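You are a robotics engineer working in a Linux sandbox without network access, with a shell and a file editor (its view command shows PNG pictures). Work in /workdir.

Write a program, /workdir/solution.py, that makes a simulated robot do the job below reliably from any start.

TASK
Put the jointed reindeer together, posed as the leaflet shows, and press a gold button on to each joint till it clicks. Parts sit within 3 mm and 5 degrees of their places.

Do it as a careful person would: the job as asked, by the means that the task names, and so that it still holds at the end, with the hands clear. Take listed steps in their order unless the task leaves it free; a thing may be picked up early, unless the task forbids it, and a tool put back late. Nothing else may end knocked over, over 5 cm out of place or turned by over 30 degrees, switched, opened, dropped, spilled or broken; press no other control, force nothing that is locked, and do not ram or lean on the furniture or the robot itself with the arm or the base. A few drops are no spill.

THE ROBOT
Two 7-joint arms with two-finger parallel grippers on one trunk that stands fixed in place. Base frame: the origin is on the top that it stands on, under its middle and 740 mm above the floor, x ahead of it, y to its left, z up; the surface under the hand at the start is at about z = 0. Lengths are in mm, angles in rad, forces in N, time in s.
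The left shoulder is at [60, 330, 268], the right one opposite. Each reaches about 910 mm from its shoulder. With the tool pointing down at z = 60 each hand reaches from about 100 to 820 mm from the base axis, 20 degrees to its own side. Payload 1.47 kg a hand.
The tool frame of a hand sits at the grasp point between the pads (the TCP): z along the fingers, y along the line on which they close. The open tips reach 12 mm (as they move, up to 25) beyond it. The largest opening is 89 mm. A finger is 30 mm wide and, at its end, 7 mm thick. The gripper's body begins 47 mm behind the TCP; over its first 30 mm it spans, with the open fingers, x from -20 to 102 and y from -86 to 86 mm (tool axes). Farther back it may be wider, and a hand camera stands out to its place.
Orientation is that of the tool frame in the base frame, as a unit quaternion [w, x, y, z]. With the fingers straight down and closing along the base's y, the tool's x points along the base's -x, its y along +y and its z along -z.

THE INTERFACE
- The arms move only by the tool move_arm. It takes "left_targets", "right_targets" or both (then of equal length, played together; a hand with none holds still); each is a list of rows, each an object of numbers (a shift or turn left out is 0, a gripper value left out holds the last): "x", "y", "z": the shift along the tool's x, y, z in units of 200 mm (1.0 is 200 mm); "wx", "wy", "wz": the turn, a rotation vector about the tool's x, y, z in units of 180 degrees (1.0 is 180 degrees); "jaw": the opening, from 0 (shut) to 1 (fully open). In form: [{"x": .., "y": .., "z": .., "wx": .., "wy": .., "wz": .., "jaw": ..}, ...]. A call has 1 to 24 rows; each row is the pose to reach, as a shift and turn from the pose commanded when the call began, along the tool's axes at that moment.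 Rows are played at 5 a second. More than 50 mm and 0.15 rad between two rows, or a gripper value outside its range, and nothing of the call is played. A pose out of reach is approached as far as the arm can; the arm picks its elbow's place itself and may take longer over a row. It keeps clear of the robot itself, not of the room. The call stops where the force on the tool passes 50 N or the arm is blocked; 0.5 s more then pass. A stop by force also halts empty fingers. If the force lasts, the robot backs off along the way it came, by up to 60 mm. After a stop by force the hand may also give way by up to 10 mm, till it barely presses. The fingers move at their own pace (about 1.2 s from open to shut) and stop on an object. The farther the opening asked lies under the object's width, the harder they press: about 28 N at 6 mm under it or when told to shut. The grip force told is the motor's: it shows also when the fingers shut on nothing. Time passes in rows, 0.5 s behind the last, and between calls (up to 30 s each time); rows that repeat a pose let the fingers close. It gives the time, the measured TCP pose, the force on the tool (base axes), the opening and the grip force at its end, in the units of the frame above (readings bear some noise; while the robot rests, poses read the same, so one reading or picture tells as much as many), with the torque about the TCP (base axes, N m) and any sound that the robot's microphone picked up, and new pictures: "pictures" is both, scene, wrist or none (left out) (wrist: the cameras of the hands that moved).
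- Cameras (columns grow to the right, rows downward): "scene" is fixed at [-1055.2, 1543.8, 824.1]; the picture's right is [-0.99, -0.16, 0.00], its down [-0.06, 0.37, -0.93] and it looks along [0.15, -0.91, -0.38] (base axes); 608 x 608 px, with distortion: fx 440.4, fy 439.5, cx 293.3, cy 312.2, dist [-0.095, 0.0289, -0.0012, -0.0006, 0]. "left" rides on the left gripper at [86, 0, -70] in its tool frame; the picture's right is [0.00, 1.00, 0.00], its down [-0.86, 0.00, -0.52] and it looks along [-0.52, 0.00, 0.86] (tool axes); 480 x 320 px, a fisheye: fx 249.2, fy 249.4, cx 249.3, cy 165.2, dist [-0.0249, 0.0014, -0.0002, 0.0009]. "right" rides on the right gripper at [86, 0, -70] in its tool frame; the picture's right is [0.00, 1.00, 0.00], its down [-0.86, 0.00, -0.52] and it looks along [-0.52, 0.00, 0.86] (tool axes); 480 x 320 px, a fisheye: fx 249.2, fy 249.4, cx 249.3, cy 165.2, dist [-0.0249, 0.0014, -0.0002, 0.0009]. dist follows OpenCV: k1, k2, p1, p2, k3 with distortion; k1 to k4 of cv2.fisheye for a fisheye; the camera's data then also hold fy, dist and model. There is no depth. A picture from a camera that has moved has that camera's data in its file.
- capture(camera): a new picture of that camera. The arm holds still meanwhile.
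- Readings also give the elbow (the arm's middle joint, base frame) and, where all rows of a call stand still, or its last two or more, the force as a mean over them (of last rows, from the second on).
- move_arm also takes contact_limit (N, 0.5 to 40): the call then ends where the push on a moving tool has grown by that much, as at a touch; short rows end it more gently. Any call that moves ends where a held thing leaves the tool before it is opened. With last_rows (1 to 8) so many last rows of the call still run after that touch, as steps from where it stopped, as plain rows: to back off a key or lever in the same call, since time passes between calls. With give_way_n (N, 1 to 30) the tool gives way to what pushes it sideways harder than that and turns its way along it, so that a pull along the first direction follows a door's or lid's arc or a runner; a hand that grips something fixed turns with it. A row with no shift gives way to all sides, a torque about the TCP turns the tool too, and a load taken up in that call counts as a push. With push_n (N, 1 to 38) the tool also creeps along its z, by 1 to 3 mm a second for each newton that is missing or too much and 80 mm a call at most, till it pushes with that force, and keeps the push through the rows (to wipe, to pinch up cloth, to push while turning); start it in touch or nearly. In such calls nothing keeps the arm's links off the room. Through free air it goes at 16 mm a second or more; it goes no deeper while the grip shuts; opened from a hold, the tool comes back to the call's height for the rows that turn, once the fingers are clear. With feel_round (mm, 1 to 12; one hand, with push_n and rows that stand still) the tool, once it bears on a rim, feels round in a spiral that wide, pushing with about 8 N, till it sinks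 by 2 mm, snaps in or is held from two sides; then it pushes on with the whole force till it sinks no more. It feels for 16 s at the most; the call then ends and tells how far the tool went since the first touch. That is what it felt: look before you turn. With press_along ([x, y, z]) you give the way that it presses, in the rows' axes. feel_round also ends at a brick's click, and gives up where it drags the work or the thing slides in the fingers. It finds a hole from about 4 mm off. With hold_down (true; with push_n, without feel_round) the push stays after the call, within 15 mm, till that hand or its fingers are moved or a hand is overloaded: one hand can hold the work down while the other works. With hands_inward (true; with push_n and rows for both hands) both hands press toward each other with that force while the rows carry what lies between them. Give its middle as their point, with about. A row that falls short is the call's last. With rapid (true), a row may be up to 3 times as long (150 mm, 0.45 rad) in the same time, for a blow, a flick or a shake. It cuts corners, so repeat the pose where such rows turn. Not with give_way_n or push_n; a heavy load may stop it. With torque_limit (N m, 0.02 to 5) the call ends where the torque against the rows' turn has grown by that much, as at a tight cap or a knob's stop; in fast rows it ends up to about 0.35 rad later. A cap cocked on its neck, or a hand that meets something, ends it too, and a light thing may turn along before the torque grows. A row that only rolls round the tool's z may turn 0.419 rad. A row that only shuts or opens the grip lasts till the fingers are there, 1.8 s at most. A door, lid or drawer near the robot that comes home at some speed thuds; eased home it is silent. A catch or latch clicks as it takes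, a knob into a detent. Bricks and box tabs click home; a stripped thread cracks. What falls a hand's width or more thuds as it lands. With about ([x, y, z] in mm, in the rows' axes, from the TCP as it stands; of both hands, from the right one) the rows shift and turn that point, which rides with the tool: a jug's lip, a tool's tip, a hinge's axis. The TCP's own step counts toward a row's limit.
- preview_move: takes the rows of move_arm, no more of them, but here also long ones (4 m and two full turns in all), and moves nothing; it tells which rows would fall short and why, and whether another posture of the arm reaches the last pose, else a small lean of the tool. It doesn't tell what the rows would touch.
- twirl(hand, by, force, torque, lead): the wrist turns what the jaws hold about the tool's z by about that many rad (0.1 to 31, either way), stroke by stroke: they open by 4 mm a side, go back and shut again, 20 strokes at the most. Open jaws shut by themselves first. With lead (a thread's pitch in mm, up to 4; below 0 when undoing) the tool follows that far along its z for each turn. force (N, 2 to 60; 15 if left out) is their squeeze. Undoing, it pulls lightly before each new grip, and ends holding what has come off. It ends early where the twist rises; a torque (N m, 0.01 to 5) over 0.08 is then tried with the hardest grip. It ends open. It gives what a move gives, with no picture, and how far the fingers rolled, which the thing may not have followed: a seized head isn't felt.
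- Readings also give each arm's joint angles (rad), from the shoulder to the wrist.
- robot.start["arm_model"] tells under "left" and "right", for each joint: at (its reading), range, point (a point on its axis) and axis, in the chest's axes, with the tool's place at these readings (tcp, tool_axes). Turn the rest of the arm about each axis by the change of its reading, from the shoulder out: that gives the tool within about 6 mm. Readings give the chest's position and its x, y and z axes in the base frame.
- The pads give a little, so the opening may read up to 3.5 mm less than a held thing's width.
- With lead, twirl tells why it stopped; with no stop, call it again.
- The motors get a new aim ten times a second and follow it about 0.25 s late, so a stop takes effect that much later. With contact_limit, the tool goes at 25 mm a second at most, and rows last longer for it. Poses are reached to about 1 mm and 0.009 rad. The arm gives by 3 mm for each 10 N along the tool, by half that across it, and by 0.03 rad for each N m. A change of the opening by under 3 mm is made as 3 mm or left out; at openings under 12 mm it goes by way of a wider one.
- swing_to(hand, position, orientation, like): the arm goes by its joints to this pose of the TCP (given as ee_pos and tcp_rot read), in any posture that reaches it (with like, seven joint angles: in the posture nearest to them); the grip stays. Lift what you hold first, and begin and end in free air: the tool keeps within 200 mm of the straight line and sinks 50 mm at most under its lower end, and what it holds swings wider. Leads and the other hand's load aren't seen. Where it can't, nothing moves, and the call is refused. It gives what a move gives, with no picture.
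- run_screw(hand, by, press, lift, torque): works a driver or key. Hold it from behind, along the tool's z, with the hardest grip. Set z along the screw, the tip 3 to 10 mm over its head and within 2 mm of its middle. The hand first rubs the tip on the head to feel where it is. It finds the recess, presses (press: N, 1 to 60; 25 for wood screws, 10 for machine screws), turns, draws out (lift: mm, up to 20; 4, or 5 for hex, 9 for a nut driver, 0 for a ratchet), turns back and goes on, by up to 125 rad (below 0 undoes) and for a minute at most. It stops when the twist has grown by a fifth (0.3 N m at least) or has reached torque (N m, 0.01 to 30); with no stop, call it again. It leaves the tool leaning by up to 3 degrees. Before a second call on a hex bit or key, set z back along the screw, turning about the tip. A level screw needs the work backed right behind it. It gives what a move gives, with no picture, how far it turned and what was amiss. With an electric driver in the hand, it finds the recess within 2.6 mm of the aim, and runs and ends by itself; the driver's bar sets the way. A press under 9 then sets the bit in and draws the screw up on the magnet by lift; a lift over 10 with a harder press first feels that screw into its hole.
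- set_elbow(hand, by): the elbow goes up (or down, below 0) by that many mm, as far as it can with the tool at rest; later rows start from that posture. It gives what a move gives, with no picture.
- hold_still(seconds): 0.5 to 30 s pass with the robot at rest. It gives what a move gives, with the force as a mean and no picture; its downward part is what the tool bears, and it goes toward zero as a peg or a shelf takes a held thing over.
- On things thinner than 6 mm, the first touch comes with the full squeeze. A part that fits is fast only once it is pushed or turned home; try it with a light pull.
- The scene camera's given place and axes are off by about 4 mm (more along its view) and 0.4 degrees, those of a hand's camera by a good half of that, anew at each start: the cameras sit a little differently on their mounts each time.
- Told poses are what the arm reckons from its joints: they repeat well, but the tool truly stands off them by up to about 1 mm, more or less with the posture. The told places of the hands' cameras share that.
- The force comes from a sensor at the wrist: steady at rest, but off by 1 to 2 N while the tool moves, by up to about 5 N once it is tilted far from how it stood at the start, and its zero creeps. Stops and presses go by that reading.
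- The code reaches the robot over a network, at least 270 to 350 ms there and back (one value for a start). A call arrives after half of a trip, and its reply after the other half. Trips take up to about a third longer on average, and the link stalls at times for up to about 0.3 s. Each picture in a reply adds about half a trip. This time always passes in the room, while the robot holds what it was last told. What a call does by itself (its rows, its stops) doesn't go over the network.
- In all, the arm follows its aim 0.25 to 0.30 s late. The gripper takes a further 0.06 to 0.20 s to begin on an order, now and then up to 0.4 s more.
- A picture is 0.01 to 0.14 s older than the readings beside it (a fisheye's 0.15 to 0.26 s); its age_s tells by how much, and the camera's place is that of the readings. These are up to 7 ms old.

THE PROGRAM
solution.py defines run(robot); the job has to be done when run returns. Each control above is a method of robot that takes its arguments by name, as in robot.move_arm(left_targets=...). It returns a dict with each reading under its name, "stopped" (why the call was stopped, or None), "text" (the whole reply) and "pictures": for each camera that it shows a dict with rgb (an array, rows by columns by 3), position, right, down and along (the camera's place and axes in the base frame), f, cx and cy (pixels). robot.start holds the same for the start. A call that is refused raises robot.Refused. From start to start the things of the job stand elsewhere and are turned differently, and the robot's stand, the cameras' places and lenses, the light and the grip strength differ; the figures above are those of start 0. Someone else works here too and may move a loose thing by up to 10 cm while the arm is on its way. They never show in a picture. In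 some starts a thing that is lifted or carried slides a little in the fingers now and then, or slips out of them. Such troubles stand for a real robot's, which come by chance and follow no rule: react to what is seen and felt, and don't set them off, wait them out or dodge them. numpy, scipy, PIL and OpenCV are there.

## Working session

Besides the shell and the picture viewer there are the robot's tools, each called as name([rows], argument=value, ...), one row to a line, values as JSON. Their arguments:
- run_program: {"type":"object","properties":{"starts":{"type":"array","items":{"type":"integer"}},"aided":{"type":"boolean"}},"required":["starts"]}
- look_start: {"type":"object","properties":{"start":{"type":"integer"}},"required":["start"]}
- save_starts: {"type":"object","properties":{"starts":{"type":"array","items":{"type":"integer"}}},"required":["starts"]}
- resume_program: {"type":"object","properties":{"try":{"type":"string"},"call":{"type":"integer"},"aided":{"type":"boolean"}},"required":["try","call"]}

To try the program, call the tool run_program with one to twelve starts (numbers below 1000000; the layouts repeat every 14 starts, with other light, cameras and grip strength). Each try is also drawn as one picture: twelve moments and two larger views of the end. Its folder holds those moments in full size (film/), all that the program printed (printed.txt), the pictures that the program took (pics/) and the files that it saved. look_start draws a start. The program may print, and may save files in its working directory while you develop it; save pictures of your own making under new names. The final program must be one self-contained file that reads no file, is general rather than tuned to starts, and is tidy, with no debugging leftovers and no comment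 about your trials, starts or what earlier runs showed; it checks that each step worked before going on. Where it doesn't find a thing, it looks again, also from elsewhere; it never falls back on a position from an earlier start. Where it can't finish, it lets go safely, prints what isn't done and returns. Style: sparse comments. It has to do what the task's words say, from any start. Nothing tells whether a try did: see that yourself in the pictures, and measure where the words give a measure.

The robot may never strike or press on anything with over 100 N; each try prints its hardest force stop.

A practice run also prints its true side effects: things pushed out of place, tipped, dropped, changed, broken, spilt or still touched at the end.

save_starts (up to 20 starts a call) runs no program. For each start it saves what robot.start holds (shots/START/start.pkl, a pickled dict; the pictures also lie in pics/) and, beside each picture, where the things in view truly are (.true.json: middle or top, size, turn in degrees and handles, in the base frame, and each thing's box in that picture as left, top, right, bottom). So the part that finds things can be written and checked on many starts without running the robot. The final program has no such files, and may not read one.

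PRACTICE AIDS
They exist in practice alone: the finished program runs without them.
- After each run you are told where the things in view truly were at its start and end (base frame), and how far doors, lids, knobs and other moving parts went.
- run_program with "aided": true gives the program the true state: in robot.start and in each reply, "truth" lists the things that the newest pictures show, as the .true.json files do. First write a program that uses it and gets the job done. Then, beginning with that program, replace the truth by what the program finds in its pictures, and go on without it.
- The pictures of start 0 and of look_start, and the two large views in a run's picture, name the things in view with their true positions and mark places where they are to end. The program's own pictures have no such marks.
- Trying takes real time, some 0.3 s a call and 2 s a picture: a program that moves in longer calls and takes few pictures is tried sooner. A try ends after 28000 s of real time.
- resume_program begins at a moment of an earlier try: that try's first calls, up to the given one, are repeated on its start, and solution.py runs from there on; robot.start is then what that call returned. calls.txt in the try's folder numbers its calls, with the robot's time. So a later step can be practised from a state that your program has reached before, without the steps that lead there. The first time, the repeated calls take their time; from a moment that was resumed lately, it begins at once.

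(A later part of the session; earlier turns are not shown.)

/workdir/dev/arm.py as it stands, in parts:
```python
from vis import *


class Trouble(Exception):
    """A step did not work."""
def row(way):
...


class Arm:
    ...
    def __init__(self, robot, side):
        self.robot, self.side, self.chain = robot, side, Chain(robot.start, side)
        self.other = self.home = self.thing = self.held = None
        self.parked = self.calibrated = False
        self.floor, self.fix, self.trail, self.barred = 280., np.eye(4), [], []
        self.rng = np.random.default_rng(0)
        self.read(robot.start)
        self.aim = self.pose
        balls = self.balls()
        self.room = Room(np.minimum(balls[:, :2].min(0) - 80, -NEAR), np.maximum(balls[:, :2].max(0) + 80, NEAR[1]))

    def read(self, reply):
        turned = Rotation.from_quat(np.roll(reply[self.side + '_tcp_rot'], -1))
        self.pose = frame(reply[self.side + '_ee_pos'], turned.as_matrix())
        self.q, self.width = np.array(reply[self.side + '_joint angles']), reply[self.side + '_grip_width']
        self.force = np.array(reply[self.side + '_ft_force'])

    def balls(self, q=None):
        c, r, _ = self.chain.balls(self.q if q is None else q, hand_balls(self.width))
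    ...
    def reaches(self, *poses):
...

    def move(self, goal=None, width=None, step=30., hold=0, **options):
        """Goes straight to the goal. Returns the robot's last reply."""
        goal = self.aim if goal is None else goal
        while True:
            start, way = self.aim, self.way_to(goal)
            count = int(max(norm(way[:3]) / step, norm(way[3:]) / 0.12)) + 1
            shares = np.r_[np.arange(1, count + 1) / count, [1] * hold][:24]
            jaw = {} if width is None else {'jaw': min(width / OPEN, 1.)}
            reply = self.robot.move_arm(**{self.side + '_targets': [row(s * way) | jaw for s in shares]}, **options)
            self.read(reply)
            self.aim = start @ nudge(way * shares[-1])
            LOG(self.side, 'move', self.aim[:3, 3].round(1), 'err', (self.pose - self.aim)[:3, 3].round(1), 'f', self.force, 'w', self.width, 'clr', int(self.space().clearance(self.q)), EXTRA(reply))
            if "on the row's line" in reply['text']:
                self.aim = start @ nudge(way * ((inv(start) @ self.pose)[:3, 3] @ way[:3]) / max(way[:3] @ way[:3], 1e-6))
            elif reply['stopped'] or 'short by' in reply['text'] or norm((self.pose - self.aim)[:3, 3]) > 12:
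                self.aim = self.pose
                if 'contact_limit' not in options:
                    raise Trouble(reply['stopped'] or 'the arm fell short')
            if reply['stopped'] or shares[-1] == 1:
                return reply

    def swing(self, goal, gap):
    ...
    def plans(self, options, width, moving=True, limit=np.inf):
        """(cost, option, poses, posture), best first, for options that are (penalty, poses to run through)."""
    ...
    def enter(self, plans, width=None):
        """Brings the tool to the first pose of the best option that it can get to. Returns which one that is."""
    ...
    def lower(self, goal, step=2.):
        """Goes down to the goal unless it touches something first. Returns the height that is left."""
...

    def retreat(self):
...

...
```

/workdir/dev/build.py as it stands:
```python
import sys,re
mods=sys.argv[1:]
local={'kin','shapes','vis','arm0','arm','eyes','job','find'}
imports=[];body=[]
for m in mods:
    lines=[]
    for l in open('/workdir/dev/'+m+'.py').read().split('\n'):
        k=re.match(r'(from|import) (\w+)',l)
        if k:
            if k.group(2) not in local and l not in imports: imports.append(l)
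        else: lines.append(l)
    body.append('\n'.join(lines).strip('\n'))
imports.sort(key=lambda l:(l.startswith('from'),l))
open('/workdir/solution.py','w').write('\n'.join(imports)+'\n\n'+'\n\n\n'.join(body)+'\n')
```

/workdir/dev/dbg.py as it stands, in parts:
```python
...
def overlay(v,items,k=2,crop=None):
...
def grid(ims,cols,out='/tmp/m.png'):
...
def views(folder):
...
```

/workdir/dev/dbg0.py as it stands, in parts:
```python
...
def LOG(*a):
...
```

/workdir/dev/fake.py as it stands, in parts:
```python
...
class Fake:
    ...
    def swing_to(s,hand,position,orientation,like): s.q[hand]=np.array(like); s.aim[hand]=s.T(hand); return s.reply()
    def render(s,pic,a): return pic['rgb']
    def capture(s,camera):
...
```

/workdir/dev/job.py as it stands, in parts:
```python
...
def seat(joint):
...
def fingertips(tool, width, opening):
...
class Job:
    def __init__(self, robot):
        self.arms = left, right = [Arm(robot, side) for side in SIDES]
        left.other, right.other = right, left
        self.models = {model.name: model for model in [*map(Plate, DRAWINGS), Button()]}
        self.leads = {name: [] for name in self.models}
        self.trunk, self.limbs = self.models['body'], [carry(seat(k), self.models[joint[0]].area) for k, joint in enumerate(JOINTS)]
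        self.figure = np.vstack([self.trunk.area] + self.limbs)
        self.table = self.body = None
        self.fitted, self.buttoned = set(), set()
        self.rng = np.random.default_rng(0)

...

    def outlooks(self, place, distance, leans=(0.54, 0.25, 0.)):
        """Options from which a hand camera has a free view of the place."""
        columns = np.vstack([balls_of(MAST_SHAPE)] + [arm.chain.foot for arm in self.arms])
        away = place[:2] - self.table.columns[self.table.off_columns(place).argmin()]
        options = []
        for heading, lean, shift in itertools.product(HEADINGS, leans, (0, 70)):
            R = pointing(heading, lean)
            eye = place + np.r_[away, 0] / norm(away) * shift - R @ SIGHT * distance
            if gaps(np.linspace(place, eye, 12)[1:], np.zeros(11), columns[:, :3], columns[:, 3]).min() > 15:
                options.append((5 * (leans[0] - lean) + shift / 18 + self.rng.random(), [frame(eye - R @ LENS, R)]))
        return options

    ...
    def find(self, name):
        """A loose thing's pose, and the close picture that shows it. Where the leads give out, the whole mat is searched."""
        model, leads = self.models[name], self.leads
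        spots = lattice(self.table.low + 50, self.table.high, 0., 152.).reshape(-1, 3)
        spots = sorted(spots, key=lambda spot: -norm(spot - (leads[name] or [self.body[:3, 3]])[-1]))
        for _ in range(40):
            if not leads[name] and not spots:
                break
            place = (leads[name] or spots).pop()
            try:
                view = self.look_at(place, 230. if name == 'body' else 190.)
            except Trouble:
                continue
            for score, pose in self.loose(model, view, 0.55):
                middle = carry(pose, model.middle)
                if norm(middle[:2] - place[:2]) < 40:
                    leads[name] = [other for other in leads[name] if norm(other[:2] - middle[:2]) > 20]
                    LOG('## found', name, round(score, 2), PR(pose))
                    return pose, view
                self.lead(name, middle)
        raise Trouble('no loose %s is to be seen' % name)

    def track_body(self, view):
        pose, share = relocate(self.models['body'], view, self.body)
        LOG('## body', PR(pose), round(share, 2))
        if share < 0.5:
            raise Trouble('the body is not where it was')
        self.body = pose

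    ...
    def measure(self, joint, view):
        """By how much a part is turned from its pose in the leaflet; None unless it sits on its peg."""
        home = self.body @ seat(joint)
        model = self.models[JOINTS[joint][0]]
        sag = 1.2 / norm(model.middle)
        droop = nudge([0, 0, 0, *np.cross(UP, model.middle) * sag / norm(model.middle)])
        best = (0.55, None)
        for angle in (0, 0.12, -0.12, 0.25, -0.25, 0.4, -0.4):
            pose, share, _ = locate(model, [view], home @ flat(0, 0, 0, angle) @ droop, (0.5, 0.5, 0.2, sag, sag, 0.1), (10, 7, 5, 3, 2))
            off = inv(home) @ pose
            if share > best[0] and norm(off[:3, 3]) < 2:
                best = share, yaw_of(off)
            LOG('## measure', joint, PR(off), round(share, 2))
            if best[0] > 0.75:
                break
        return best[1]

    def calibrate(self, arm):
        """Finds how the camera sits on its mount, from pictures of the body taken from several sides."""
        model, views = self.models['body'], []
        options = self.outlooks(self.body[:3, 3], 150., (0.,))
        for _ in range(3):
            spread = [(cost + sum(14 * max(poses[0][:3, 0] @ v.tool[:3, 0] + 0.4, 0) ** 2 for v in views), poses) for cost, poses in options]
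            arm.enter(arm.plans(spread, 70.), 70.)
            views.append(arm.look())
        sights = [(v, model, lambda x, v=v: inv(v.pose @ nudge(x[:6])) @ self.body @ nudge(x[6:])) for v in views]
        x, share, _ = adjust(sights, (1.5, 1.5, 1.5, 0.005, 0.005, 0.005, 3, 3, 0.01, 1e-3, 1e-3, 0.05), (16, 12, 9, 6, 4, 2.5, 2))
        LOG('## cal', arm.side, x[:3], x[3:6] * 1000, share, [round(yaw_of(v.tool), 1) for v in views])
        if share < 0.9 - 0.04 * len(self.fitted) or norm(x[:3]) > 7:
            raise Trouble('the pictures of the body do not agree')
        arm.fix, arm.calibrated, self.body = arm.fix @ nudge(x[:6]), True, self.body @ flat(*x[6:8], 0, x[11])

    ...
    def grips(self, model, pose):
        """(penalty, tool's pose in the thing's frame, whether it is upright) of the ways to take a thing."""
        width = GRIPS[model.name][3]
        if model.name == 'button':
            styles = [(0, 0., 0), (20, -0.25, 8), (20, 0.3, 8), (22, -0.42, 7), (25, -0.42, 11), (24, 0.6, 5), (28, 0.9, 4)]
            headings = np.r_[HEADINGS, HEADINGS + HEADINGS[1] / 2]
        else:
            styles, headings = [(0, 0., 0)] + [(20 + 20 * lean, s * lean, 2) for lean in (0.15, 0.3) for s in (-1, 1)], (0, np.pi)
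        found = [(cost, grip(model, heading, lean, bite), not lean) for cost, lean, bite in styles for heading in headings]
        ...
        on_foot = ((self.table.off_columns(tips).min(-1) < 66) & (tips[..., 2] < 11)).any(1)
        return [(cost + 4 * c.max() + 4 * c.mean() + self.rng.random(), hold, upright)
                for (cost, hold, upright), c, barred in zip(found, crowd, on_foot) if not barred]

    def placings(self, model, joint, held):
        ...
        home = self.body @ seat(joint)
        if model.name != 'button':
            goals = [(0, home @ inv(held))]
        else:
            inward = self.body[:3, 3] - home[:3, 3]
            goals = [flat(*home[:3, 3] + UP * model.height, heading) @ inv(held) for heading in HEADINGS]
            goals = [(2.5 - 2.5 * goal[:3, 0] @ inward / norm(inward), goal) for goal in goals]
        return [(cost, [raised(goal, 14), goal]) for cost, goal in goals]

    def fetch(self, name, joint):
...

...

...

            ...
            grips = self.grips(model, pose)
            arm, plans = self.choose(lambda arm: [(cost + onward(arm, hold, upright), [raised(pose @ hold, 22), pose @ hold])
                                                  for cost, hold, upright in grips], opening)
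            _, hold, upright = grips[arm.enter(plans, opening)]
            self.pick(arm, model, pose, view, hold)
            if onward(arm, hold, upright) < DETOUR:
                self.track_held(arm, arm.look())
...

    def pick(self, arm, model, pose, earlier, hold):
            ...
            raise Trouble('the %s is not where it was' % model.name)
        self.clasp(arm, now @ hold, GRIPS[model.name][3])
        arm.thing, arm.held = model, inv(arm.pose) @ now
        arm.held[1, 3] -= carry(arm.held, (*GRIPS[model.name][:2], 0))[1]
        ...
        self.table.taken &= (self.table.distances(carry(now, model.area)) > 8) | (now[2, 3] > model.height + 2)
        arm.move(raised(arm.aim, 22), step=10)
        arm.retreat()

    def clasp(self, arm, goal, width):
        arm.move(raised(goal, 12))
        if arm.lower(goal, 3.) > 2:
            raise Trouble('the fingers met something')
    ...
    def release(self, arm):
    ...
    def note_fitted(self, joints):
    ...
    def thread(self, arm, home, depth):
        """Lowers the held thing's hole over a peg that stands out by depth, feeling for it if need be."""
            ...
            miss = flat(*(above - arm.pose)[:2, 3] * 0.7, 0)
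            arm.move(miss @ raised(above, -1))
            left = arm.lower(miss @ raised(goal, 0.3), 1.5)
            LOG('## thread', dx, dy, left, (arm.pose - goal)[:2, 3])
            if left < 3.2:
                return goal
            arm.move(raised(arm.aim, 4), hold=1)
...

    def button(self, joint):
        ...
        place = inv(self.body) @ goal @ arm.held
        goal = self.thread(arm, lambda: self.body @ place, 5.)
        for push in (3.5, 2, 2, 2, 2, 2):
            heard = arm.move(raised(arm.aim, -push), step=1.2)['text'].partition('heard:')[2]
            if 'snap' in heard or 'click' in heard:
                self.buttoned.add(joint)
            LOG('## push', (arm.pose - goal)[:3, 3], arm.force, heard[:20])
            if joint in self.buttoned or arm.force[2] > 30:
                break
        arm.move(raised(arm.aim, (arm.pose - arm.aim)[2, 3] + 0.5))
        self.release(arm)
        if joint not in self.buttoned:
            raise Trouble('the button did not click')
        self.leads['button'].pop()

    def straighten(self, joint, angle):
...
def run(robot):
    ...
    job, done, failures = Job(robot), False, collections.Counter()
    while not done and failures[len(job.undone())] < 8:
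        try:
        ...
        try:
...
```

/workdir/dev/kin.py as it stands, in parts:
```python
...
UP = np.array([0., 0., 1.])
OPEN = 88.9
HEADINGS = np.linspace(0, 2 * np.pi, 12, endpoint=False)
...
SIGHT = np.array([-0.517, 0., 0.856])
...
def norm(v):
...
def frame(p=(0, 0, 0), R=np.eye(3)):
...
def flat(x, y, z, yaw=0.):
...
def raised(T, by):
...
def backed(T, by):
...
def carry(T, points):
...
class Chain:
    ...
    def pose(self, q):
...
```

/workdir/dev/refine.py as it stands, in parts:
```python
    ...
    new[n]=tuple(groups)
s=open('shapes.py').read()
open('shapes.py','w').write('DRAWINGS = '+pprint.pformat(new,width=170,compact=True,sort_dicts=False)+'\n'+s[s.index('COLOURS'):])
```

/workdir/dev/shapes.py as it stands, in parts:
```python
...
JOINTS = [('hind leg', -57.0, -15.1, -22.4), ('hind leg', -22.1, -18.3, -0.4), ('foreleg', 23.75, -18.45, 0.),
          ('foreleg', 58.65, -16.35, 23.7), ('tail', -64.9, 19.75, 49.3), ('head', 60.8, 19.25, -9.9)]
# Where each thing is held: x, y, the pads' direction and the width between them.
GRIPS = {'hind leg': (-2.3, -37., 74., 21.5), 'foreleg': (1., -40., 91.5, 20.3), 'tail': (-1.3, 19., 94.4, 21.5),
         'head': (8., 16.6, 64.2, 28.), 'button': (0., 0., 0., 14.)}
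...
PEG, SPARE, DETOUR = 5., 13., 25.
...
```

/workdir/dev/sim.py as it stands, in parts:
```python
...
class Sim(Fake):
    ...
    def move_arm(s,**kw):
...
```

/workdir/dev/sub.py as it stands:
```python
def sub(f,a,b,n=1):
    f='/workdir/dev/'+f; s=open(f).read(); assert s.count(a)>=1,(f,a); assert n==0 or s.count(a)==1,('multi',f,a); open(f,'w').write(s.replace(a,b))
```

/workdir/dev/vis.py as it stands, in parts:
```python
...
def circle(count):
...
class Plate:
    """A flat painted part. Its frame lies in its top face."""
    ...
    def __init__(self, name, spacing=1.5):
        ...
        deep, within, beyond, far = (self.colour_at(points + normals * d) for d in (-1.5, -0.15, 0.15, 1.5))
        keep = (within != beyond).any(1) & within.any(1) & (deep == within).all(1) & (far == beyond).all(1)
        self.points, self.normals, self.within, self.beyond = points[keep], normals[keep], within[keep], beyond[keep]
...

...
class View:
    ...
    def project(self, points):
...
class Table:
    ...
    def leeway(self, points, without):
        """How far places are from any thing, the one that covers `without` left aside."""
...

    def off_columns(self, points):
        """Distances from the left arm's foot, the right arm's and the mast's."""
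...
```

View /tmp/m.png

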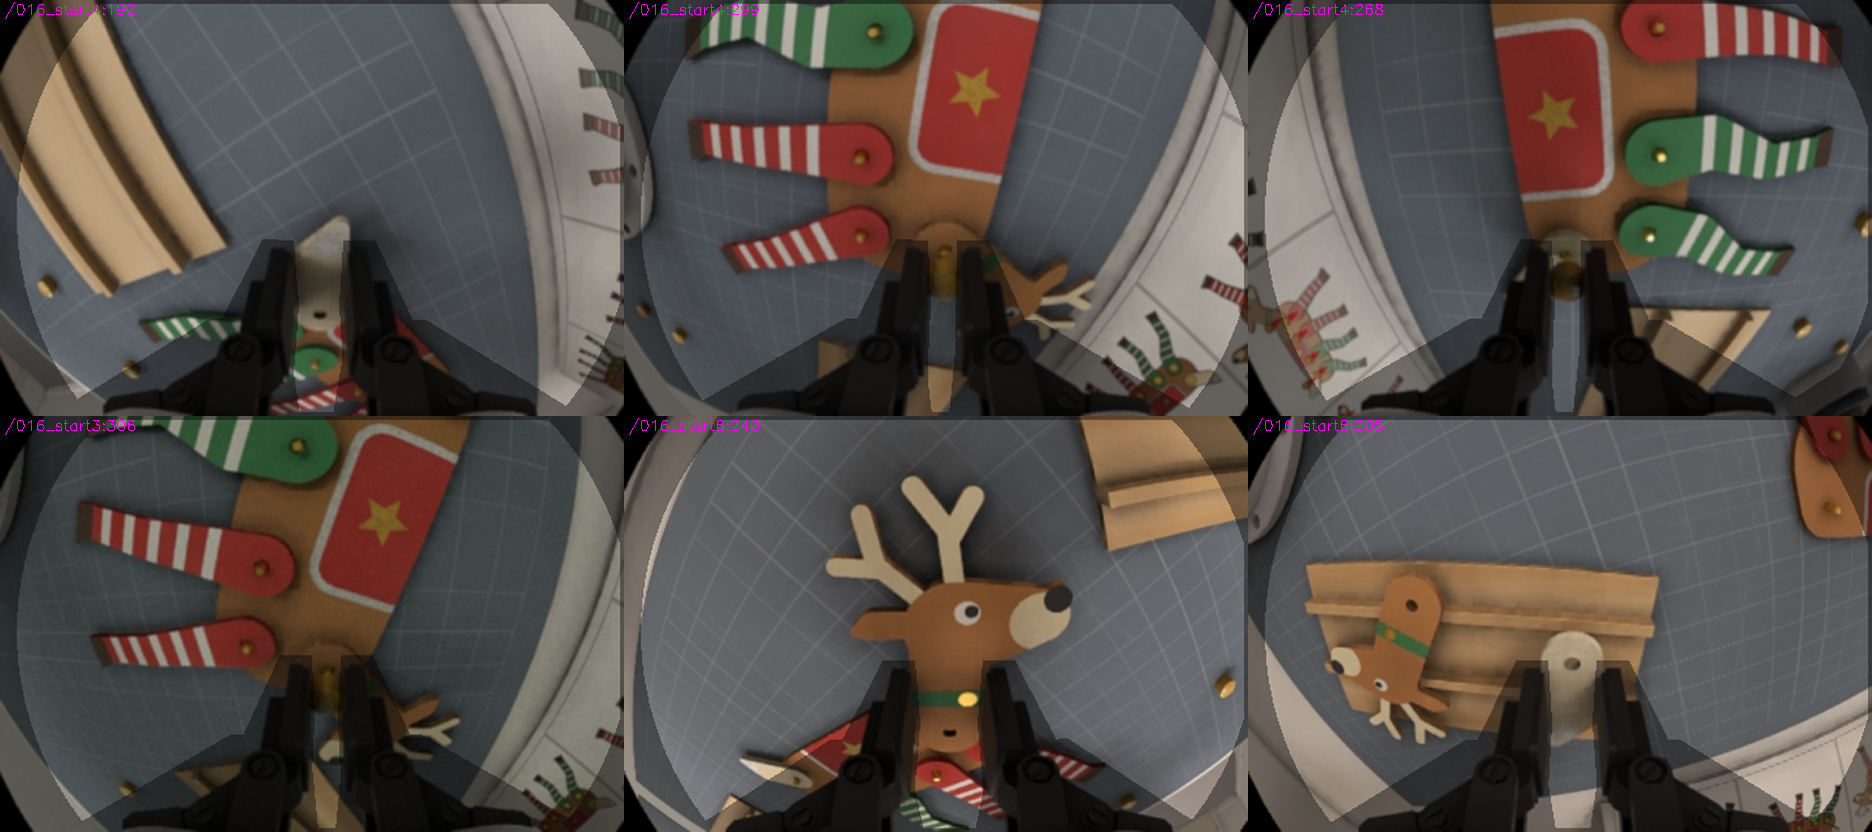

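```bash
cd /workdir/runs; for r in 016_start3 016_start4 016_start10; do echo $r; grep -E "## (measure|found body|body)" $r/log.txt | tail -22 | awk '{print $2}' | tail -1 > /tmp/n; grep -E " $(cat /tmp/n) ## " $r/log.txt | cut -c6-110; grep "^$(cat /tmp/n) " $r/truth.txt | grep reindeer; grep -c REFUSED $r/log.txt; grep -c NOROUTE $r/log.txt; grep "## cal" $r/log.txt; done
```

```text
016_start3
 519 ## found body 0.94 [ 271.25 -401.29    4.  ] yaw -107.9 tilt [-0.  0.]
 519 ## body [ 271.25 -401.29    4.  ] yaw -107.9 tilt [-0.  0.] 1.0
 519 ## measure 0 [ 0.1   0.16 -0.  ] yaw 1.2 tilt [0.1 1.1] 0.92
 519 ## measure 1 [ 0.45  0.26 -0.  ] yaw 1.6 tilt [-0.   1.1] 0.93
 519 ## measure 2 [-0.22 -0.12 -0.  ] yaw 1.5 tilt [0.1 1.4] 0.89
 519 ## measure 3 [ 0.09 -0.6   0.01] yaw -0.3 tilt [0.2 1.1] 0.93
 519 ## measure 4 [-0.17  0.06  0.01] yaw 0.6 tilt [-1.2 -0.2] 0.73
 519 ## measure 4 [-0.14  0.06  0.01] yaw 0.7 tilt [-1.  -0.4] 0.73
 519 ## measure 4 [-0.21  0.06  0.01] yaw 0.4 tilt [-1.5 -0.1] 0.73
 519 ## measure 4 [-0.11  0.06  0.01] yaw 0.9 tilt [-0.7 -0.4] 0.73
 519 ## measure 4 [-0.24  0.06  0.02] yaw 0.3 tilt [-1.8 -0. ] 0.73
 519 ## measure 4 [-0.05  0.06  0.01] yaw 1.1 tilt [-0.4 -0.6] 0.72
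 519 ## measure 4 [-0.28  0.06  0.02] yaw 0.1 tilt [-2.2  0.1] 0.73
 519 ## measure 5 [0.28 0.43 0.02] yaw -1.7 tilt [-0.2 -0.8] 0.69
 519 ## measure 5 [0.31 0.41 0.02] yaw -1.6 tilt [-0.1 -0.9] 0.71
 519 ## measure 5 [0.28 0.44 0.02] yaw -1.7 tilt [-0.3 -0.8] 0.7
 519 ## measure 5 [0.3  0.39 0.02] yaw -1.6 tilt [-0.  -0.9] 0.7
 519 ## measure 5 [0.2  0.14 0.02] yaw -9.8 tilt [ 0.7 -0.5] 0.32
 519 ## measure 5 [0.24 0.08 0.01] yaw 12.3 tilt [-0.3 -1.5] 0.14
 519 ## measure 5 [-0.22 -0.1  -0.01] yaw -24.7 tilt [-1.5 -2.6] 0.15
519 reindeer body [272.0, -402.0, 7.0] -108.0 [165.0, 71.0, 13.0]
519 reindeer hind leg [223.0, -364.0, 6.0] -107.0 [29.0, 105.0, 4.0]
519 reindeer hind leg [244.0, -318.0, 6.0] -129.0 [29.0, 105.0, 4.0]
519 reindeer foreleg [197.0, -457.0, 6.0] -85.0 [24.0, 104.0, 4.0]
519 reindeer foreleg [208.0, -407.0, 6.0] -107.0 [24.0, 104.0, 4.0]
519 reindeer tail [324.0, -336.0, 6.0] -59.0 [24.0, 58.0, 4.0]
519 reindeer head [294.0, -508.0, 6.0] -120.0 [77.0, 109.0, 4.0]
5
0
  40   39 ## cal right [-0.37  0.14 -0.51] [-2.82 -1.03  2.45] 0.998320738874895 [-2.6, 1.6, -0.5]
016_start4
 470 ## found body 0.94 [ 271.18 -271.58    4.  ] yaw -85.1 tilt [0. 0.]
 470 ## body [ 271.18 -271.58    4.  ] yaw -85.1 tilt [0. 0.] 1.0
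 470 ## measure 0 [ 0.01 -0.21  0.  ] yaw 2.2 tilt [0.  1.3] 0.93
 470 ## measure 1 [-0.12  0.08 -0.  ] yaw 1.7 tilt [0.  1.4] 0.93
 470 ## measure 2 [-0.27  0.06  0.  ] yaw 1.4 tilt [0.1 1.3] 0.94
 470 ## measure 3 [ 0.1  -0.35  0.01] yaw 1.1 tilt [0.1 1.1] 0.86
 470 ## measure 4 [0.11 0.13 0.01] yaw -0.7 tilt [-1.3 -0.4] 0.72
 470 ## measure 4 [0.14 0.13 0.01] yaw -0.6 tilt [-1.  -0.4] 0.72
 470 ## measure 4 [0.08 0.13 0.  ] yaw -0.8 tilt [-1.6 -0.3] 0.72
 470 ## measure 4 [0.18 0.13 0.01] yaw -0.4 tilt [-0.7 -0.6] 0.72
 470 ## measure 4 [0.05 0.13 0.  ] yaw -1.0 tilt [-1.8 -0.2] 0.72
 470 ## measure 4 [0.26 0.07 0.  ] yaw 2.6 tilt [ 2.3 -3.9] 0.57
 470 ## measure 4 [0.01 0.13 0.01] yaw -1.2 tilt [-2.2 -0. ] 0.72
 470 ## measure 5 [0.3  0.34 0.02] yaw -0.2 tilt [-0.2 -0.8] 0.86
470 reindeer body [273.0, -271.0, 7.0] -85.0 [165.0, 71.0, 13.0]
470 reindeer hind leg [214.0, -205.0, 6.0] -106.0 [29.0, 105.0, 4.0]
470 reindeer hind leg [212.0, -254.0, 6.0] -84.0 [29.0, 105.0, 4.0]
470 reindeer foreleg [215.0, -301.0, 6.0] -84.0 [24.0, 104.0, 4.0]
470 reindeer foreleg [225.0, -351.0, 6.0] -61.0 [24.0, 104.0, 4.0]
470 reindeer tail [296.0, -190.0, 6.0] -37.0 [24.0, 58.0, 4.0]
470 reindeer head [334.0, -360.0, 5.0] -96.0 [77.0, 109.0, 4.0]
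8
0
  37   36 ## cal right [1.52 0.25 0.01] [ 0.15  6.31 -2.57] 0.999244142101285 [-2.1, 2.1, -0.0]
016_start10
 654 ## found body 0.95 [191.53 -20.18   4.  ] yaw -90.6 tilt [-0.  0.]
 654 ## body [191.53 -20.18   4.  ] yaw -90.6 tilt [-0.  0.] 1.0
 654 ## measure 0 [-0.21  0.1   0.01] yaw 1.1 tilt [-0.2  1.2] 0.92
 654 ## measure 1 [ 0.07  0.   -0.  ] yaw 1.5 tilt [0.2 1.3] 0.93
 654 ## measure 2 [-0.4  -0.07 -0.01] yaw 1.6 tilt [-0.1  1.5] 0.94
 654 ## measure 3 [-0.05 -0.46  0.  ] yaw 0.4 tilt [-0.1  1.5] 0.94
 654 ## measure 4 [-0.02  0.23  0.  ] yaw 1.0 tilt [-0.6  0.8] 0.72
 654 ## measure 4 [0.03 0.22 0.  ] yaw 1.1 tilt [-0.4  0.7] 0.72
 654 ## measure 4 [-0.04  0.21  0.  ] yaw 0.9 tilt [-0.9  0.9] 0.71
 654 ## measure 4 [0.07 0.22 0.01] yaw 1.3 tilt [-0.1  0.6] 0.72
 654 ## measure 4 [-0.09  0.2   0.01] yaw 0.7 tilt [-1.2  1. ] 0.72
 654 ## measure 4 [0.11 0.21 0.01] yaw 1.4 tilt [0.2 0.5] 0.71
 654 ## measure 4 [-0.13  0.2   0.01] yaw 0.5 tilt [-1.5  1.1] 0.73
 654 ## measure 5 [0.23 0.25 0.02] yaw -0.4 tilt [-0.5 -0.8] 0.83
654 reindeer body [193.0, -20.0, 7.0] -91.0 [165.0, 71.0, 13.0]
654 reindeer hind leg [141.0, 53.0, 6.0] -112.0 [29.0, 105.0, 4.0]
654 reindeer hind leg [134.0, 3.0, 6.0] -90.0 [29.0, 105.0, 4.0]
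654 reindeer foreleg [137.0, -95.0, 6.0] -67.0 [24.0, 104.0, 4.0]
654 reindeer foreleg [133.0, -44.0, 6.0] -89.0 [24.0, 104.0, 4.0]
654 reindeer tail [224.0, 59.0, 6.0] -41.0 [24.0, 58.0, 4.0]
654 reindeer head [245.0, -114.0, 6.0] -101.0 [77.0, 109.0, 4.0]
8
0
  40   39 ## cal left [1.19 0.09 0.74] [ 0.19 -0.68 -1.3 ] 0.9975369458128078 [-1.0, 2.6, 0.5]
  41   52 ## cal right [-1.5   1.45  0.24] [-3.99 -2.28  0.56] 0.9961508852963818 [2.1, 0.0, -2.1]
```

```bash
cd /workdir/dev; cat > ang.py <<'E'
import sys,re
for r in sys.argv[1:]:
    rows={};body={}
    for l in open('/workdir/runs/'+r+'/log.txt'):
        k=re.search(r'(\d+) ## measure (\d) .* yaw (\S+) .*\] (\S+)',l)
        if k:
            d=rows.setdefault(int(k[1]),{})
            if float(k[4])>d.get(k[2],(0,))[0]: d[k[2]]=(float(k[4]),k[3])
        k=re.search(r'(\d+) ## body \[ *(\S+) +(\S+).* yaw (\S+)',l)
        if k: body[int(k[1])]=' '.join(k.groups()[1:])
    print(r)
    for n,d in rows.items(): print(' ',n,body.get(n),'|',' '.join('%s:%s'%(j,v[1]) for j,v in sorted(d.items())))
E
python3 ang.py 016_start3 016_start4 016_start10
```

```text
016_start3
  89 269.86 -402.31 -109.1 | 0:0.2
  122 269. -402.43 -108.9 | 1:0.2
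  152 269.53 -402.42 -108.7 | 2:0.1
  185 269.56 -402.52 -109.4 | 3:0.3
  215 269.87 -400.73 -109.4 | 4:0.3
  250 270.5 -401.37 -109.3 | 5:-0.4
  254 269.98 -401.1 -109.2 | 0:0.6 1:1.0 2:0.9 3:1.2 4:0.1 5:-0.5
  285 269.83 -400.11 -108.7 | 0:0.5 1:1.1 2:1.0 3:0.1 4:0.4 5:-1.7
  317 270.26 -400.91 -108.8 | 0:0.5 1:0.9 2:1.0 3:0.2 4:0.2 5:-1.6
  346 270.07 -401.36 -108.8 | 0:0.5 1:0.8 2:0.7 3:-0.1 4:2.1 5:-1.8
  365 269.31 -400.67 -108.8 | 0:0.5 1:1.0 2:1.0 3:0.1 4:0.7 5:-1.7
  369 269.29 -400.46 -108.8 | 0:0.5 1:0.8 2:0.8 3:-0.0 4:0.5 5:-1.8
  408 270.29 -401.05 -108.7 | 0:0.8 1:1.2 2:1.0 3:0.1 4:1.4 5:-1.7
  469 269.35 -401.67 -108.7 | 0:1.3 1:2.0 2:1.9 3:-0.4 4:0.4 5:-1.4
  519 271.25 -401.29 -107.9 | 0:1.2 1:1.6 2:1.5 3:-0.3 4:0.6 5:-1.6
016_start4
  83 268.82 -271.37 -83.8 | 0:0.5
  113 269.12 -272.26 -83.4 | 1:0.4
  143 268.65 -272.19 -83.3 | 2:0.2
  173 267.52 -272.14 -83.6 | 3:0.3
  218 270.12 -272.77 -85.7 | 4:0.2
  245 269.61 -272.54 -84.8 | 5:0.1
  249 270.02 -273.3 -84.8 | 0:1.7 1:1.3 2:1.3 3:1.2 4:0.1 5:0.1
  279 270.19 -273.06 -84.9 | 0:1.9 1:1.5 2:1.5 3:1.5 4:-0.9 5:-0.0
  310 270.37 -272.19 -84.9 | 0:1.8 1:1.4 2:1.1 3:1.0 4:-0.8 5:-0.0
  342 270.68 -273.22 -85.1 | 0:2.0 1:1.7 2:1.5 3:1.3 4:-3.2 5:-0.0
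  373 270.69 -273.23 -85.1 | 0:2.0 1:1.5 2:1.4 3:1.2 4:1.2 5:0.0
  407 271.07 -271.7 -85.2 | 0:2.3 1:1.8 2:1.5 3:1.5 4:-0.7 5:-0.0
  470 271.18 -271.58 -85.1 | 0:2.2 1:1.7 2:1.4 3:1.1 4:-0.7 5:-0.2
016_start10
  80 190.73 -22.9 -91.1 | 0:0.1
  109 190.69 -22.46 -91.0 | 1:0.5
  142 191.15 -22.67 -90.9 | 2:-0.3
  168 191.25 -23.09 -90.9 | 3:-0.2
  201 191.23 -22.68 -90.8 | 4:1.0
  251 190.72 -21.73 -90.3 | 5:-0.3
  255 191.26 -22.05 -90.5 | 0:0.2 1:0.5 2:-0.1 3:-0.2 4:1.7 5:-0.1
  292 190.93 -21.45 -90.2 | 0:0.4 1:0.6 2:-0.1 3:-0.4 4:1.6 5:-0.9
  329 190.33 -20.63 -90.4 | 0:1.1 1:1.2 2:0.6 3:0.4 4:1.5 5:-0.6
  387 191.12 -20.05 -90.8 | 0:1.5 1:1.8 2:1.3 3:1.1 4:1.6 5:-0.6
  404 191.4 -19.52 -90.9 | 0:1.6 1:1.8 2:1.3 3:1.0 4:2.3 5:-0.6
  408 191.35 -19.7 -90.9 | 0:1.6 1:1.8 2:1.4 3:1.1 4:2.2 5:-0.5
  434 191.57 -19.5 -90.8 | 0:1.5 1:1.8 2:1.3 3:1.1 4:-0.1 5:-0.6
  438 191.37 -19.46 -90.8 | 0:1.5 1:1.8 2:1.4 3:1.2 4:1.8 5:-0.6
  464 191.29 -19.56 -90.9 | 0:1.6 1:1.7 2:1.3 3:1.1 4:-0.1 5:-0.6
  468 191.36 -19.57 -90.9 | 0:1.5 1:1.7 2:1.3 3:1.1 4:3.8 5:-0.6
  486 191.49 -20.17 -91.1 | 0:1.1 1:2.1 2:1.6 3:1.3 4:0.8 5:-0.4
  504 191.66 -19.81 -91.0 | 0:1.0 1:1.9 2:1.5 3:1.0 4:1.4 5:-0.5
  508 191.84 -19.67 -91.0 | 0:0.9 1:2.0 2:1.5 3:1.3 4:-0.9 5:-0.5
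  547 191.42 -20.19 -91.3 | 0:1.2 1:1.7 2:1.5 3:1.3 4:1.3 5:-0.3
  601 192. -20.7 -91.0 | 0:1.1 1:1.5 2:1.6 3:0.6 4:0.9 5:-0.4
  654 191.53 -20.18 -90.6 | 0:1.1 1:1.5 2:1.6 3:0.4 4:0.5 5:-0.4
```

```bash
cd /workdir/dev; cat > /tmp/t4.py <<'E'
import sys,re,os; sys.path.insert(0,'/workdir/dev'); os.chdir('/tmp')
from dbg import *
import builtins; builtins.LOG=lambda *a:0; builtins.PR=lambda T:0
from job import *
tail=Plate('tail'); ims=[]
for r,ns in (('016_start10',(464,468,508,654)),('016_start4',(342,373)),('016_start3',(346,519))):
    V=views('/workdir/runs/'+r); B={}
    for l in open('/workdir/runs/'+r+'/log.txt'):
        k=re.search(r'(\d+) ## body \[ *(\S+) +(\S+).* yaw (\S+)',l)
        if k: B[int(k[1])]=flat(float(k[2]),float(k[3]),4,np.radians(float(k[4])))
    for n in ns:
        v=V[n]; P=B[n]@seat(4); c=v.project(carry(P,tail.middle)).round().astype(int)
        im=overlay(v,[(tail,P)],5); im=np.pad(im,((250,250),(250,250),(0,0))); ims.append(im[c[1]*5+30:c[1]*5+470,c[0]*5+30:c[0]*5+470]); print(n,carry(inv(P),v.pose[:3,3]))
grid(ims,4)
E
python3 /tmp/t4.py
```

```text
464 [ 27.53 -63.32 229.36]
468 [ 27.36 -62.98 228.95]
508 [ 27.6  -62.97 228.87]
654 [ 28.81 -63.94 229.57]
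342 [ 27.43 -62.94 229.87]
373 [ 87.32 -90.9  219.96]
346 [ 27.43 -61.87 230.57]
519 [ 26.52 -62.36 230.31]
```

View /tmp/m.png

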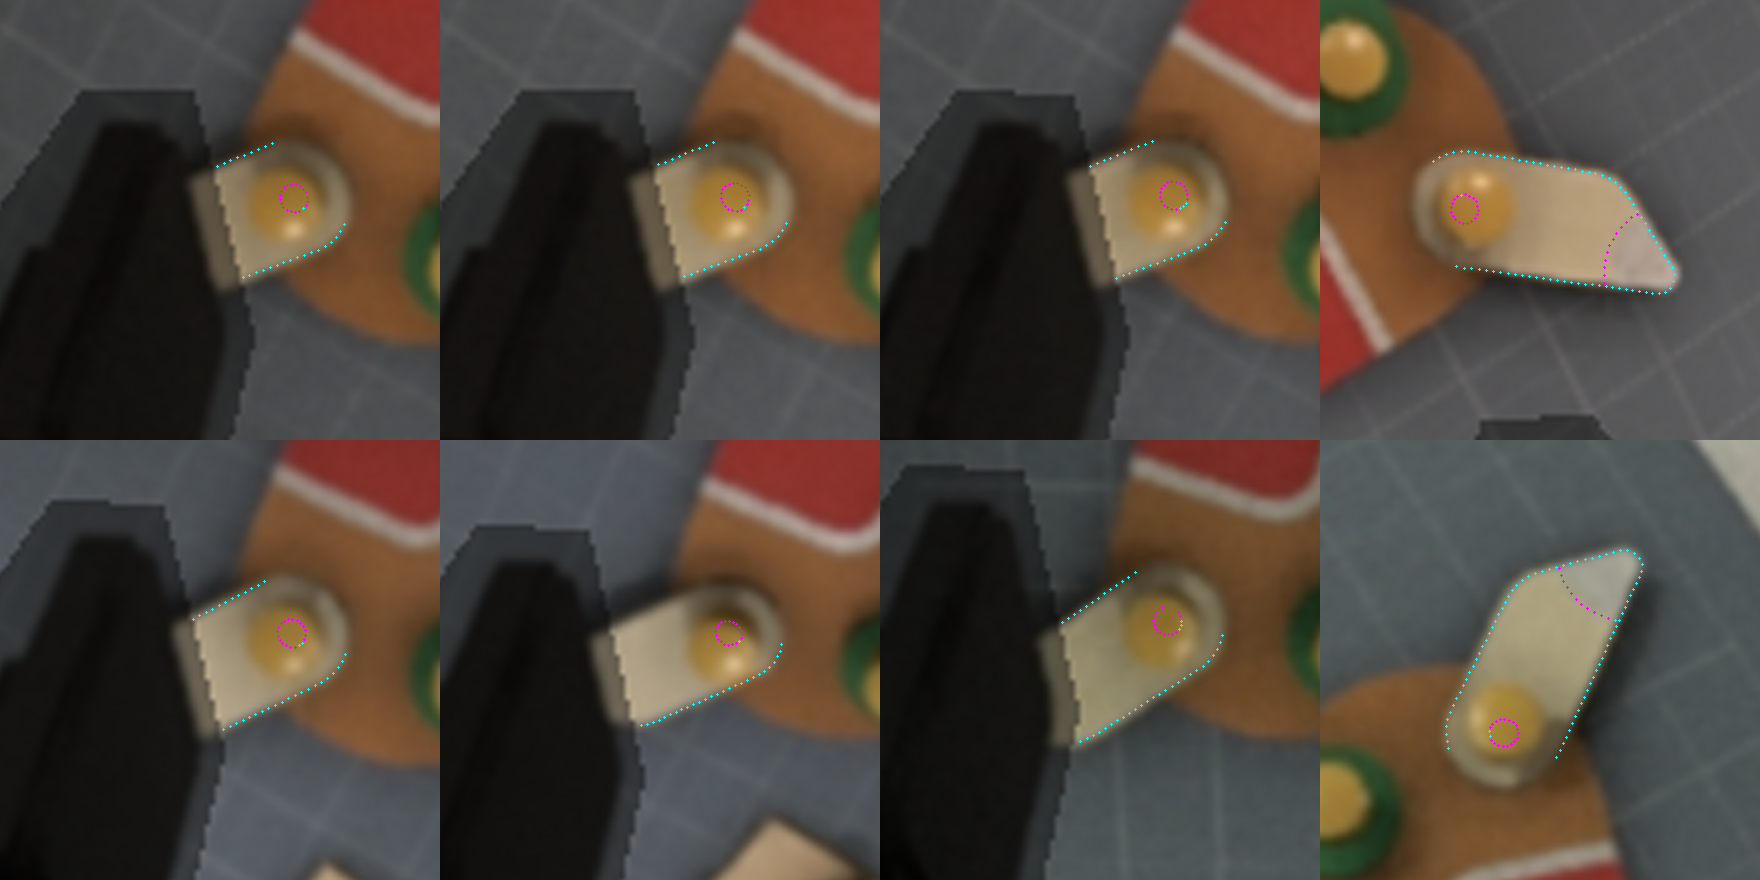

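```bash
cd /workdir/dev; python3 - <<'E'
from sub import sub
sub('kin.py',"MOUNT = ","GAZE = np.array([-0.296, 0., 0.955])\nMOUNT = ")
sub('shapes.py',"(-2.3, -37., 74., 21.5)","(-2.3, -37., 71., 21.5)")
sub('vis.py',"keep = (within != beyond).any(1) &","keep = (norm(within - beyond) > 45) &")
sub('arm.py',"def move(self, goal=None, width=None, step=30., hold=0, **options):\n        \"\"\"Goes straight to the goal. Returns the robot's last reply.\"\"\"",
 "def move(self, goal=None, width=None, step=30., hold=0, orbit=0., **options):\n        \"\"\"Goes straight to the goal, or circles about that line. Returns whether it got there.\"\"\"")
sub('arm.py','''            reply = self.robot.move_arm(**{self.side + '_targets': [row(s * way) | jaw for s in shares]}, **options)
''','''            rows = [row(s * way + np.r_[circle(5)[k % 5], 0, 0, 0] * orbit * min(5 - 5 * s, 1)) | jaw for k, s in enumerate(shares)]
            reply = self.robot.move_arm(**{self.side + '_targets': rows}, **options)
''')
sub('arm.py',"                return reply\n","                return not reply['stopped']\n")
sub('arm.py',"        self.force = np.array(reply[self.side + '_ft_force'])\n","""        self.force = np.array(reply[self.side + '_ft_force'])
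        self.clicked |= bool(re.search('heard:.*(snap|click)', reply.get('text') or ''))
""")
sub('arm.py',"self.parked = self.calibrated = False","self.parked = self.calibrated = self.clicked = False")
sub('arm.py',"from vis import *","from vis import *\nimport re")
sub('job.py',"def outlooks(self, place, distance, leans=(0.54, 0.25, 0.)):","def outlooks(self, place, distance, leans=(0.3, 0.55, 0.05, -0.15), sight=GAZE):")
sub('job.py',"- R @ SIGHT * distance","- R @ sight * distance")
sub('job.py',"5 * (leans[0] - lean)","5 * abs(leans[0] - lean)")
sub('job.py',"150., (0.,))","150., (0.,), SIGHT)")
sub('job.py',"230. if name == 'body' else 190.","280. if name == 'body' else 190.")
sub('job.py','''        model = self.models[JOINTS[joint][0]]
        sag = 1.2 / norm(model.middle)
''','''        model = self.models[JOINTS[joint][0]].less(np.zeros((1, 3)))
        sag = (0.6 if joint in self.buttoned else 1.2) / norm(model.middle)
''')
sub('job.py',"(20, -0.25, 8), (20, 0.3, 8), (22, -0.42, 7), (25, -0.42, 11), (24, 0.6, 5), (28, 0.9, 4)]","(20, -0.25, 8), (20, 0.3, 8), (22, -0.42, 7), (25, -0.42, 11), (24, 0.6, 4),\n                      (27, 0.85, 1), (30, 1.05, 1)]")
sub('job.py','''        return [(cost + 4 * c.max() + 4 * c.mean() + self.rng.random(), hold, upright)
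                for (cost, hold, upright), c, barred in zip(found, crowd, on_foot) if not barred]
''','''        extra = 4 * crowd.max(1) + 4 * crowd.mean(1) + sum(6 * (norm(tips - tried).max(1) < 6) for tried in self.tried)
        return [(cost + more + self.rng.random(), hold, upright)
                for (cost, hold, upright), more, barred in zip(found, extra, on_foot) if not barred]
''')
sub('job.py',"self.fitted, self.buttoned = set(), set()","self.fitted, self.buttoned, self.tried = set(), set(), []")
sub('job.py','''        if model.name != 'button':
            goals = [(0, home @ inv(held))]
        else:
            inward = self.body[:3, 3] - home[:3, 3]
            goals = [flat(*home[:3, 3] + UP * model.height, heading) @ inv(held) for heading in HEADINGS]
            goals = [(2.5 - 2.5 * goal[:3, 0] @ inward / norm(inward), goal) for goal in goals]
        return [(cost, [raised(goal, 14), goal]) for cost, goal in goals]
''','''        places = [flat(*home[:3, 3] + UP * model.height, heading) for heading in HEADINGS] if model.name == 'button' else [home]
        inward = self.body[:3, 3] - home[:3, 3]
        goals = [place @ inv(held) for place in places]
        return [(6 * max(0.6 - goal[:3, 0] @ inward / norm(inward), 0), [raised(goal, 14), goal]) for goal in goals]
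''')
sub('job.py',"[raised(pose @ hold, 22), pose @ hold])\n","[backed(pose @ hold, 22), pose @ hold])\n")
sub('job.py','''            _, hold, upright = grips[arm.enter(plans, opening)]
            self.pick(arm, model, pose, view, hold)
''','''            self.tried.append(fingertips(plans[0][2][-1], GRIPS[name][3], opening))
            _, hold, upright = grips[arm.enter(plans, opening)]
            self.pick(arm, model, pose, view, hold)
            self.tried.pop()
''')
sub('job.py','''        self.clasp(arm, now @ hold, GRIPS[model.name][3])
''','''        self.clasp(arm, self.within_reach(arm, model, now, hold), GRIPS[model.name][3])
''')
sub('job.py','''        arm.move(raised(arm.aim, 22), step=10)
        arm.retreat()

    def clasp(self, arm, goal, width):
        arm.move(raised(goal, 12))
''','''        arm.move(backed(arm.aim, 22), step=10)
        arm.trail.pop()
        arm.retreat()

    def within_reach(self, arm, model, pose, hold):
        """Next to a column the robot holds its hand off; a smaller bite or wider jaws may still get at the thing."""
        goal, width = pose @ hold, GRIPS[model.name][3]
        if self.table.off_columns(goal[:3, 3]).min() > 140:
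            return goal
        away = self.table.outward(goal[:3, 3])
        for opening in (width + SPARE, OPEN):
            if opening == OPEN:
                if self.table.leeway(fingertips(goal, OPEN, OPEN), carry(pose, model.area)).min() < 3:
                    break
                arm.move(width=OPEN)
            for less in (0, 1.5, 3):
                if arm.reaches(backed(frame(away * less) @ goal, 12), frame(away * less) @ goal):
                    return frame(away * less) @ goal
        raise Trouble('the hand cannot get at the %s this way' % model.name)

    def clasp(self, arm, goal, width):
        arm.move(backed(goal, 12))
''')
sub('vis.py','''    def off_columns(''','''    def outward(self, place):
        away = np.r_[place[:2] - self.columns[self.off_columns(place).argmin()], 0]
        return away / norm(away)

    def off_columns(''')
sub('job.py','''        away = place[:2] - self.table.columns[self.table.off_columns(place).argmin()]
''','')
sub('job.py',"np.r_[away, 0] / norm(away) * shift","self.table.outward(place) * shift")
sub('job.py','''            arm.move(miss @ raised(above, -1))
            left = arm.lower(miss @ raised(goal, 0.3), 1.5)
            LOG('## thread', dx, dy, left, (arm.pose - goal)[:2, 3])
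            if left < 3.2:
''','''            arm.move(miss @ raised(above, -1.5))
            if arm.move(miss @ raised(goal, depth * 0.6), step=0.22, orbit=0.8, contact_limit=4.):
                arm.lower(miss @ raised(goal, 0.3), 1.5)
            left = (arm.pose - goal)[2, 3]
            LOG('## thread', dx, dy, round(left, 1), (arm.pose - goal)[:2, 3])
            if left < depth * 0.64:
''')
sub('job.py','''        goal = self.thread(arm, lambda: self.body @ place, 5.)
        for push in (3.5, 2, 2, 2, 2, 2):
            heard = arm.move(raised(arm.aim, -push), step=1.2)['text'].partition('heard:')[2]
            if 'snap' in heard or 'click' in heard:
                self.buttoned.add(joint)
            LOG('## push', (arm.pose - goal)[:3, 3], arm.force, heard[:20])
            if joint in self.buttoned or arm.force[2] > 30:
                break
        arm.move(raised(arm.aim, (arm.pose - arm.aim)[2, 3] + 0.5))
        self.release(arm)
        if joint not in self.buttoned:
            raise Trouble('the button did not click')
        self.leads['button'].pop()
''','''        arm.clicked = False
        self.thread(arm, lambda: self.body @ place, 5.)
        for push in (3.5, 2, 2, 2, 2):
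            arm.move(raised(arm.aim, -push), step=1.2)
            LOG('## push', (arm.pose - goal)[:3, 3], arm.force, arm.clicked)
            if arm.clicked or arm.force[2] > 25:
                break
        arm.move(raised(arm.aim, (arm.pose - arm.aim)[2, 3] + 0.5))
        if not arm.clicked:
            raise Trouble('the button did not click')
        self.buttoned.add(joint)
        self.release(arm)
        self.leads['button'].pop()
''')
sub('job.py','''        if share < 0.5:
            raise Trouble('the %s does not sit''','''        if share < 0.4:
            raise Trouble('the %s does not sit''')
sub('job.py',"    while not done and","    LOG(RESUME(job))\n    while not done and")
open('dbg0.py','a').write('''
STATE = None
def RESUME(job):
    if STATE: job.note_fitted(set(STATE[0])); job.buttoned = set(STATE[1])
''')
E
grep -n "yaw -3" /workdir/runs/016_start3/log.txt | head -2; bash two.sh "6 13" "1 3"
```

```text
215:  53   70 ## held [ 1.19  0.96 -0.07] yaw -3.0 tilt [0.3 0.1] 0.97
272:  56  108 ## held [ 1.55  0.46 -0.19] yaw -3.8 tilt [-0.2  0.1] 0.95
      1 --- seed 6
      1 Traceback (most recent call last):
      1   File "/workdir/dev/sim.py", line 85, in <module>
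      1     runpy.run_path('/workdir/solution.py')['run'](r); print('    calls',r.calls,'snaps',len(r.snapped),'cpu %d'%(time.time()-t),flush=True)
      1     ~~~~~~~~~~~~~~~~~~~~~~~~~~~~~~~~~~~~~~~~~~~~~^^^
      1   File "/workdir/solution.py", line 1412, in run
      1     job.work()
      1     ~~~~~~~~^^
      1   File "/workdir/solution.py", line 1390, in work
      1     self.fit(joint)
      1     ~~~~~~~~^^^^^^^
      1   File "/workdir/solution.py", line 1274, in fit
      1     arm = self.fetch(name, joint)
      1   File "/workdir/solution.py", line 1151, in fetch
      1     self.pick(arm, model, pose, view, hold)
      1     ~~~~~~~~~^^^^^^^^^^^^^^^^^^^^^^^^^^^^^^
      1   File "/workdir/solution.py", line 1168, in pick
      1     self.clasp(arm, self.within_reach(arm, model, now, hold), GRIPS[model.name][3])
      1                     ~~~~~~~~~~~~~~~~~^^^^^^^^^^^^^^^^^^^^^^^
      1   File "/workdir/solution.py", line 1189, in within_reach
      1     if arm.reaches(backed(frame(away * less) @ goal, 12), frame(away * less) @ goal):
      1        ~~~~~~~~~~~^^^^^^^^^^^^^^^^^^^^^^^^^^^^^^^^^^^^^^^^^^^^^^^^^^^^^^^^^^^^^^^^^^
      1   File "/workdir/solution.py", line 760, in reaches
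      1     reply = self.robot.preview_move(**{self.side + '_targets': [row(self.way_to(pose)) for pose in poses]})
      1             ^^^^^^^^^^^^^^^^^^^^^^^
      1 AttributeError: 'Sim' object has no attribute 'preview_move'
      1 --- seed 1
      1 The reindeer is finished.
      1     calls 428 snaps 12 cpu 54
      1 --- seed 3
      1 Traceback (most recent call last):
      1   File "/workdir/dev/sim.py", line 85, in <module>
      1     runpy.run_path('/workdir/solution.py')['run'](r); print('    calls',r.calls,'snaps',len(r.snapped),'cpu %d'%(time.time()-t),flush=True)
      1     ~~~~~~~~~~~~~~~~~~~~~~~~~~~~~~~~~~~~~~~~~~~~~^^^
      1   File "/workdir/solution.py", line 1412, in run
      1     job.work()
      1     ~~~~~~~~^^
      1   File "/workdir/solution.py", line 1396, in work
      1     self.button(joint)
      1     ~~~~~~~~~~~^^^^^^^
      1   File "/workdir/solution.py", line 1311, in button
      1     arm = self.fetch('button', joint)
      1   File "/workdir/solution.py", line 1151, in fetch
      1     self.pick(arm, model, pose, view, hold)
      1     ~~~~~~~~~^^^^^^^^^^^^^^^^^^^^^^^^^^^^^^
      1   File "/workdir/solution.py", line 1168, in pick
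      1     self.clasp(arm, self.within_reach(arm, model, now, hold), GRIPS[model.name][3])
      1                     ~~~~~~~~~~~~~~~~~^^^^^^^^^^^^^^^^^^^^^^^
      1   File "/workdir/solution.py", line 1189, in within_reach
      1     if arm.reaches(backed(frame(away * less) @ goal, 12), frame(away * less) @ goal):
      1        ~~~~~~~~~~~^^^^^^^^^^^^^^^^^^^^^^^^^^^^^^^^^^^^^^^^^^^^^^^^^^^^^^^^^^^^^^^^^^
      1   File "/workdir/solution.py", line 760, in reaches
      1     reply = self.robot.preview_move(**{self.side + '_targets': [row(self.way_to(pose)) for pose in poses]})
      1             ^^^^^^^^^^^^^^^^^^^^^^^
      1 AttributeError: 'Sim' object has no attribute 'preview_move'
```

```bash
cd /workdir/dev; python3 - <<'E'
from sub import sub
sub('shapes.py',"(-2.3, -37., 71., 21.5)","(-2.3, -37., 77.3, 21.5)")
sub('fake.py',"    def render(s","    def preview_move(s,**kw): return s.reply()\n    def render(s")
E
sed -i 's/^STATE = .*/STATE = (range(6), (4, 5))/' dbg0.py; python3 build.py kin shapes vis arm dbg0 job; sed -i 's/^STATE = .*/STATE = None/' dbg0.py; grep -n "^STATE" ../solution.py
```

```text
912:STATE = (range(6), (4, 5))
```

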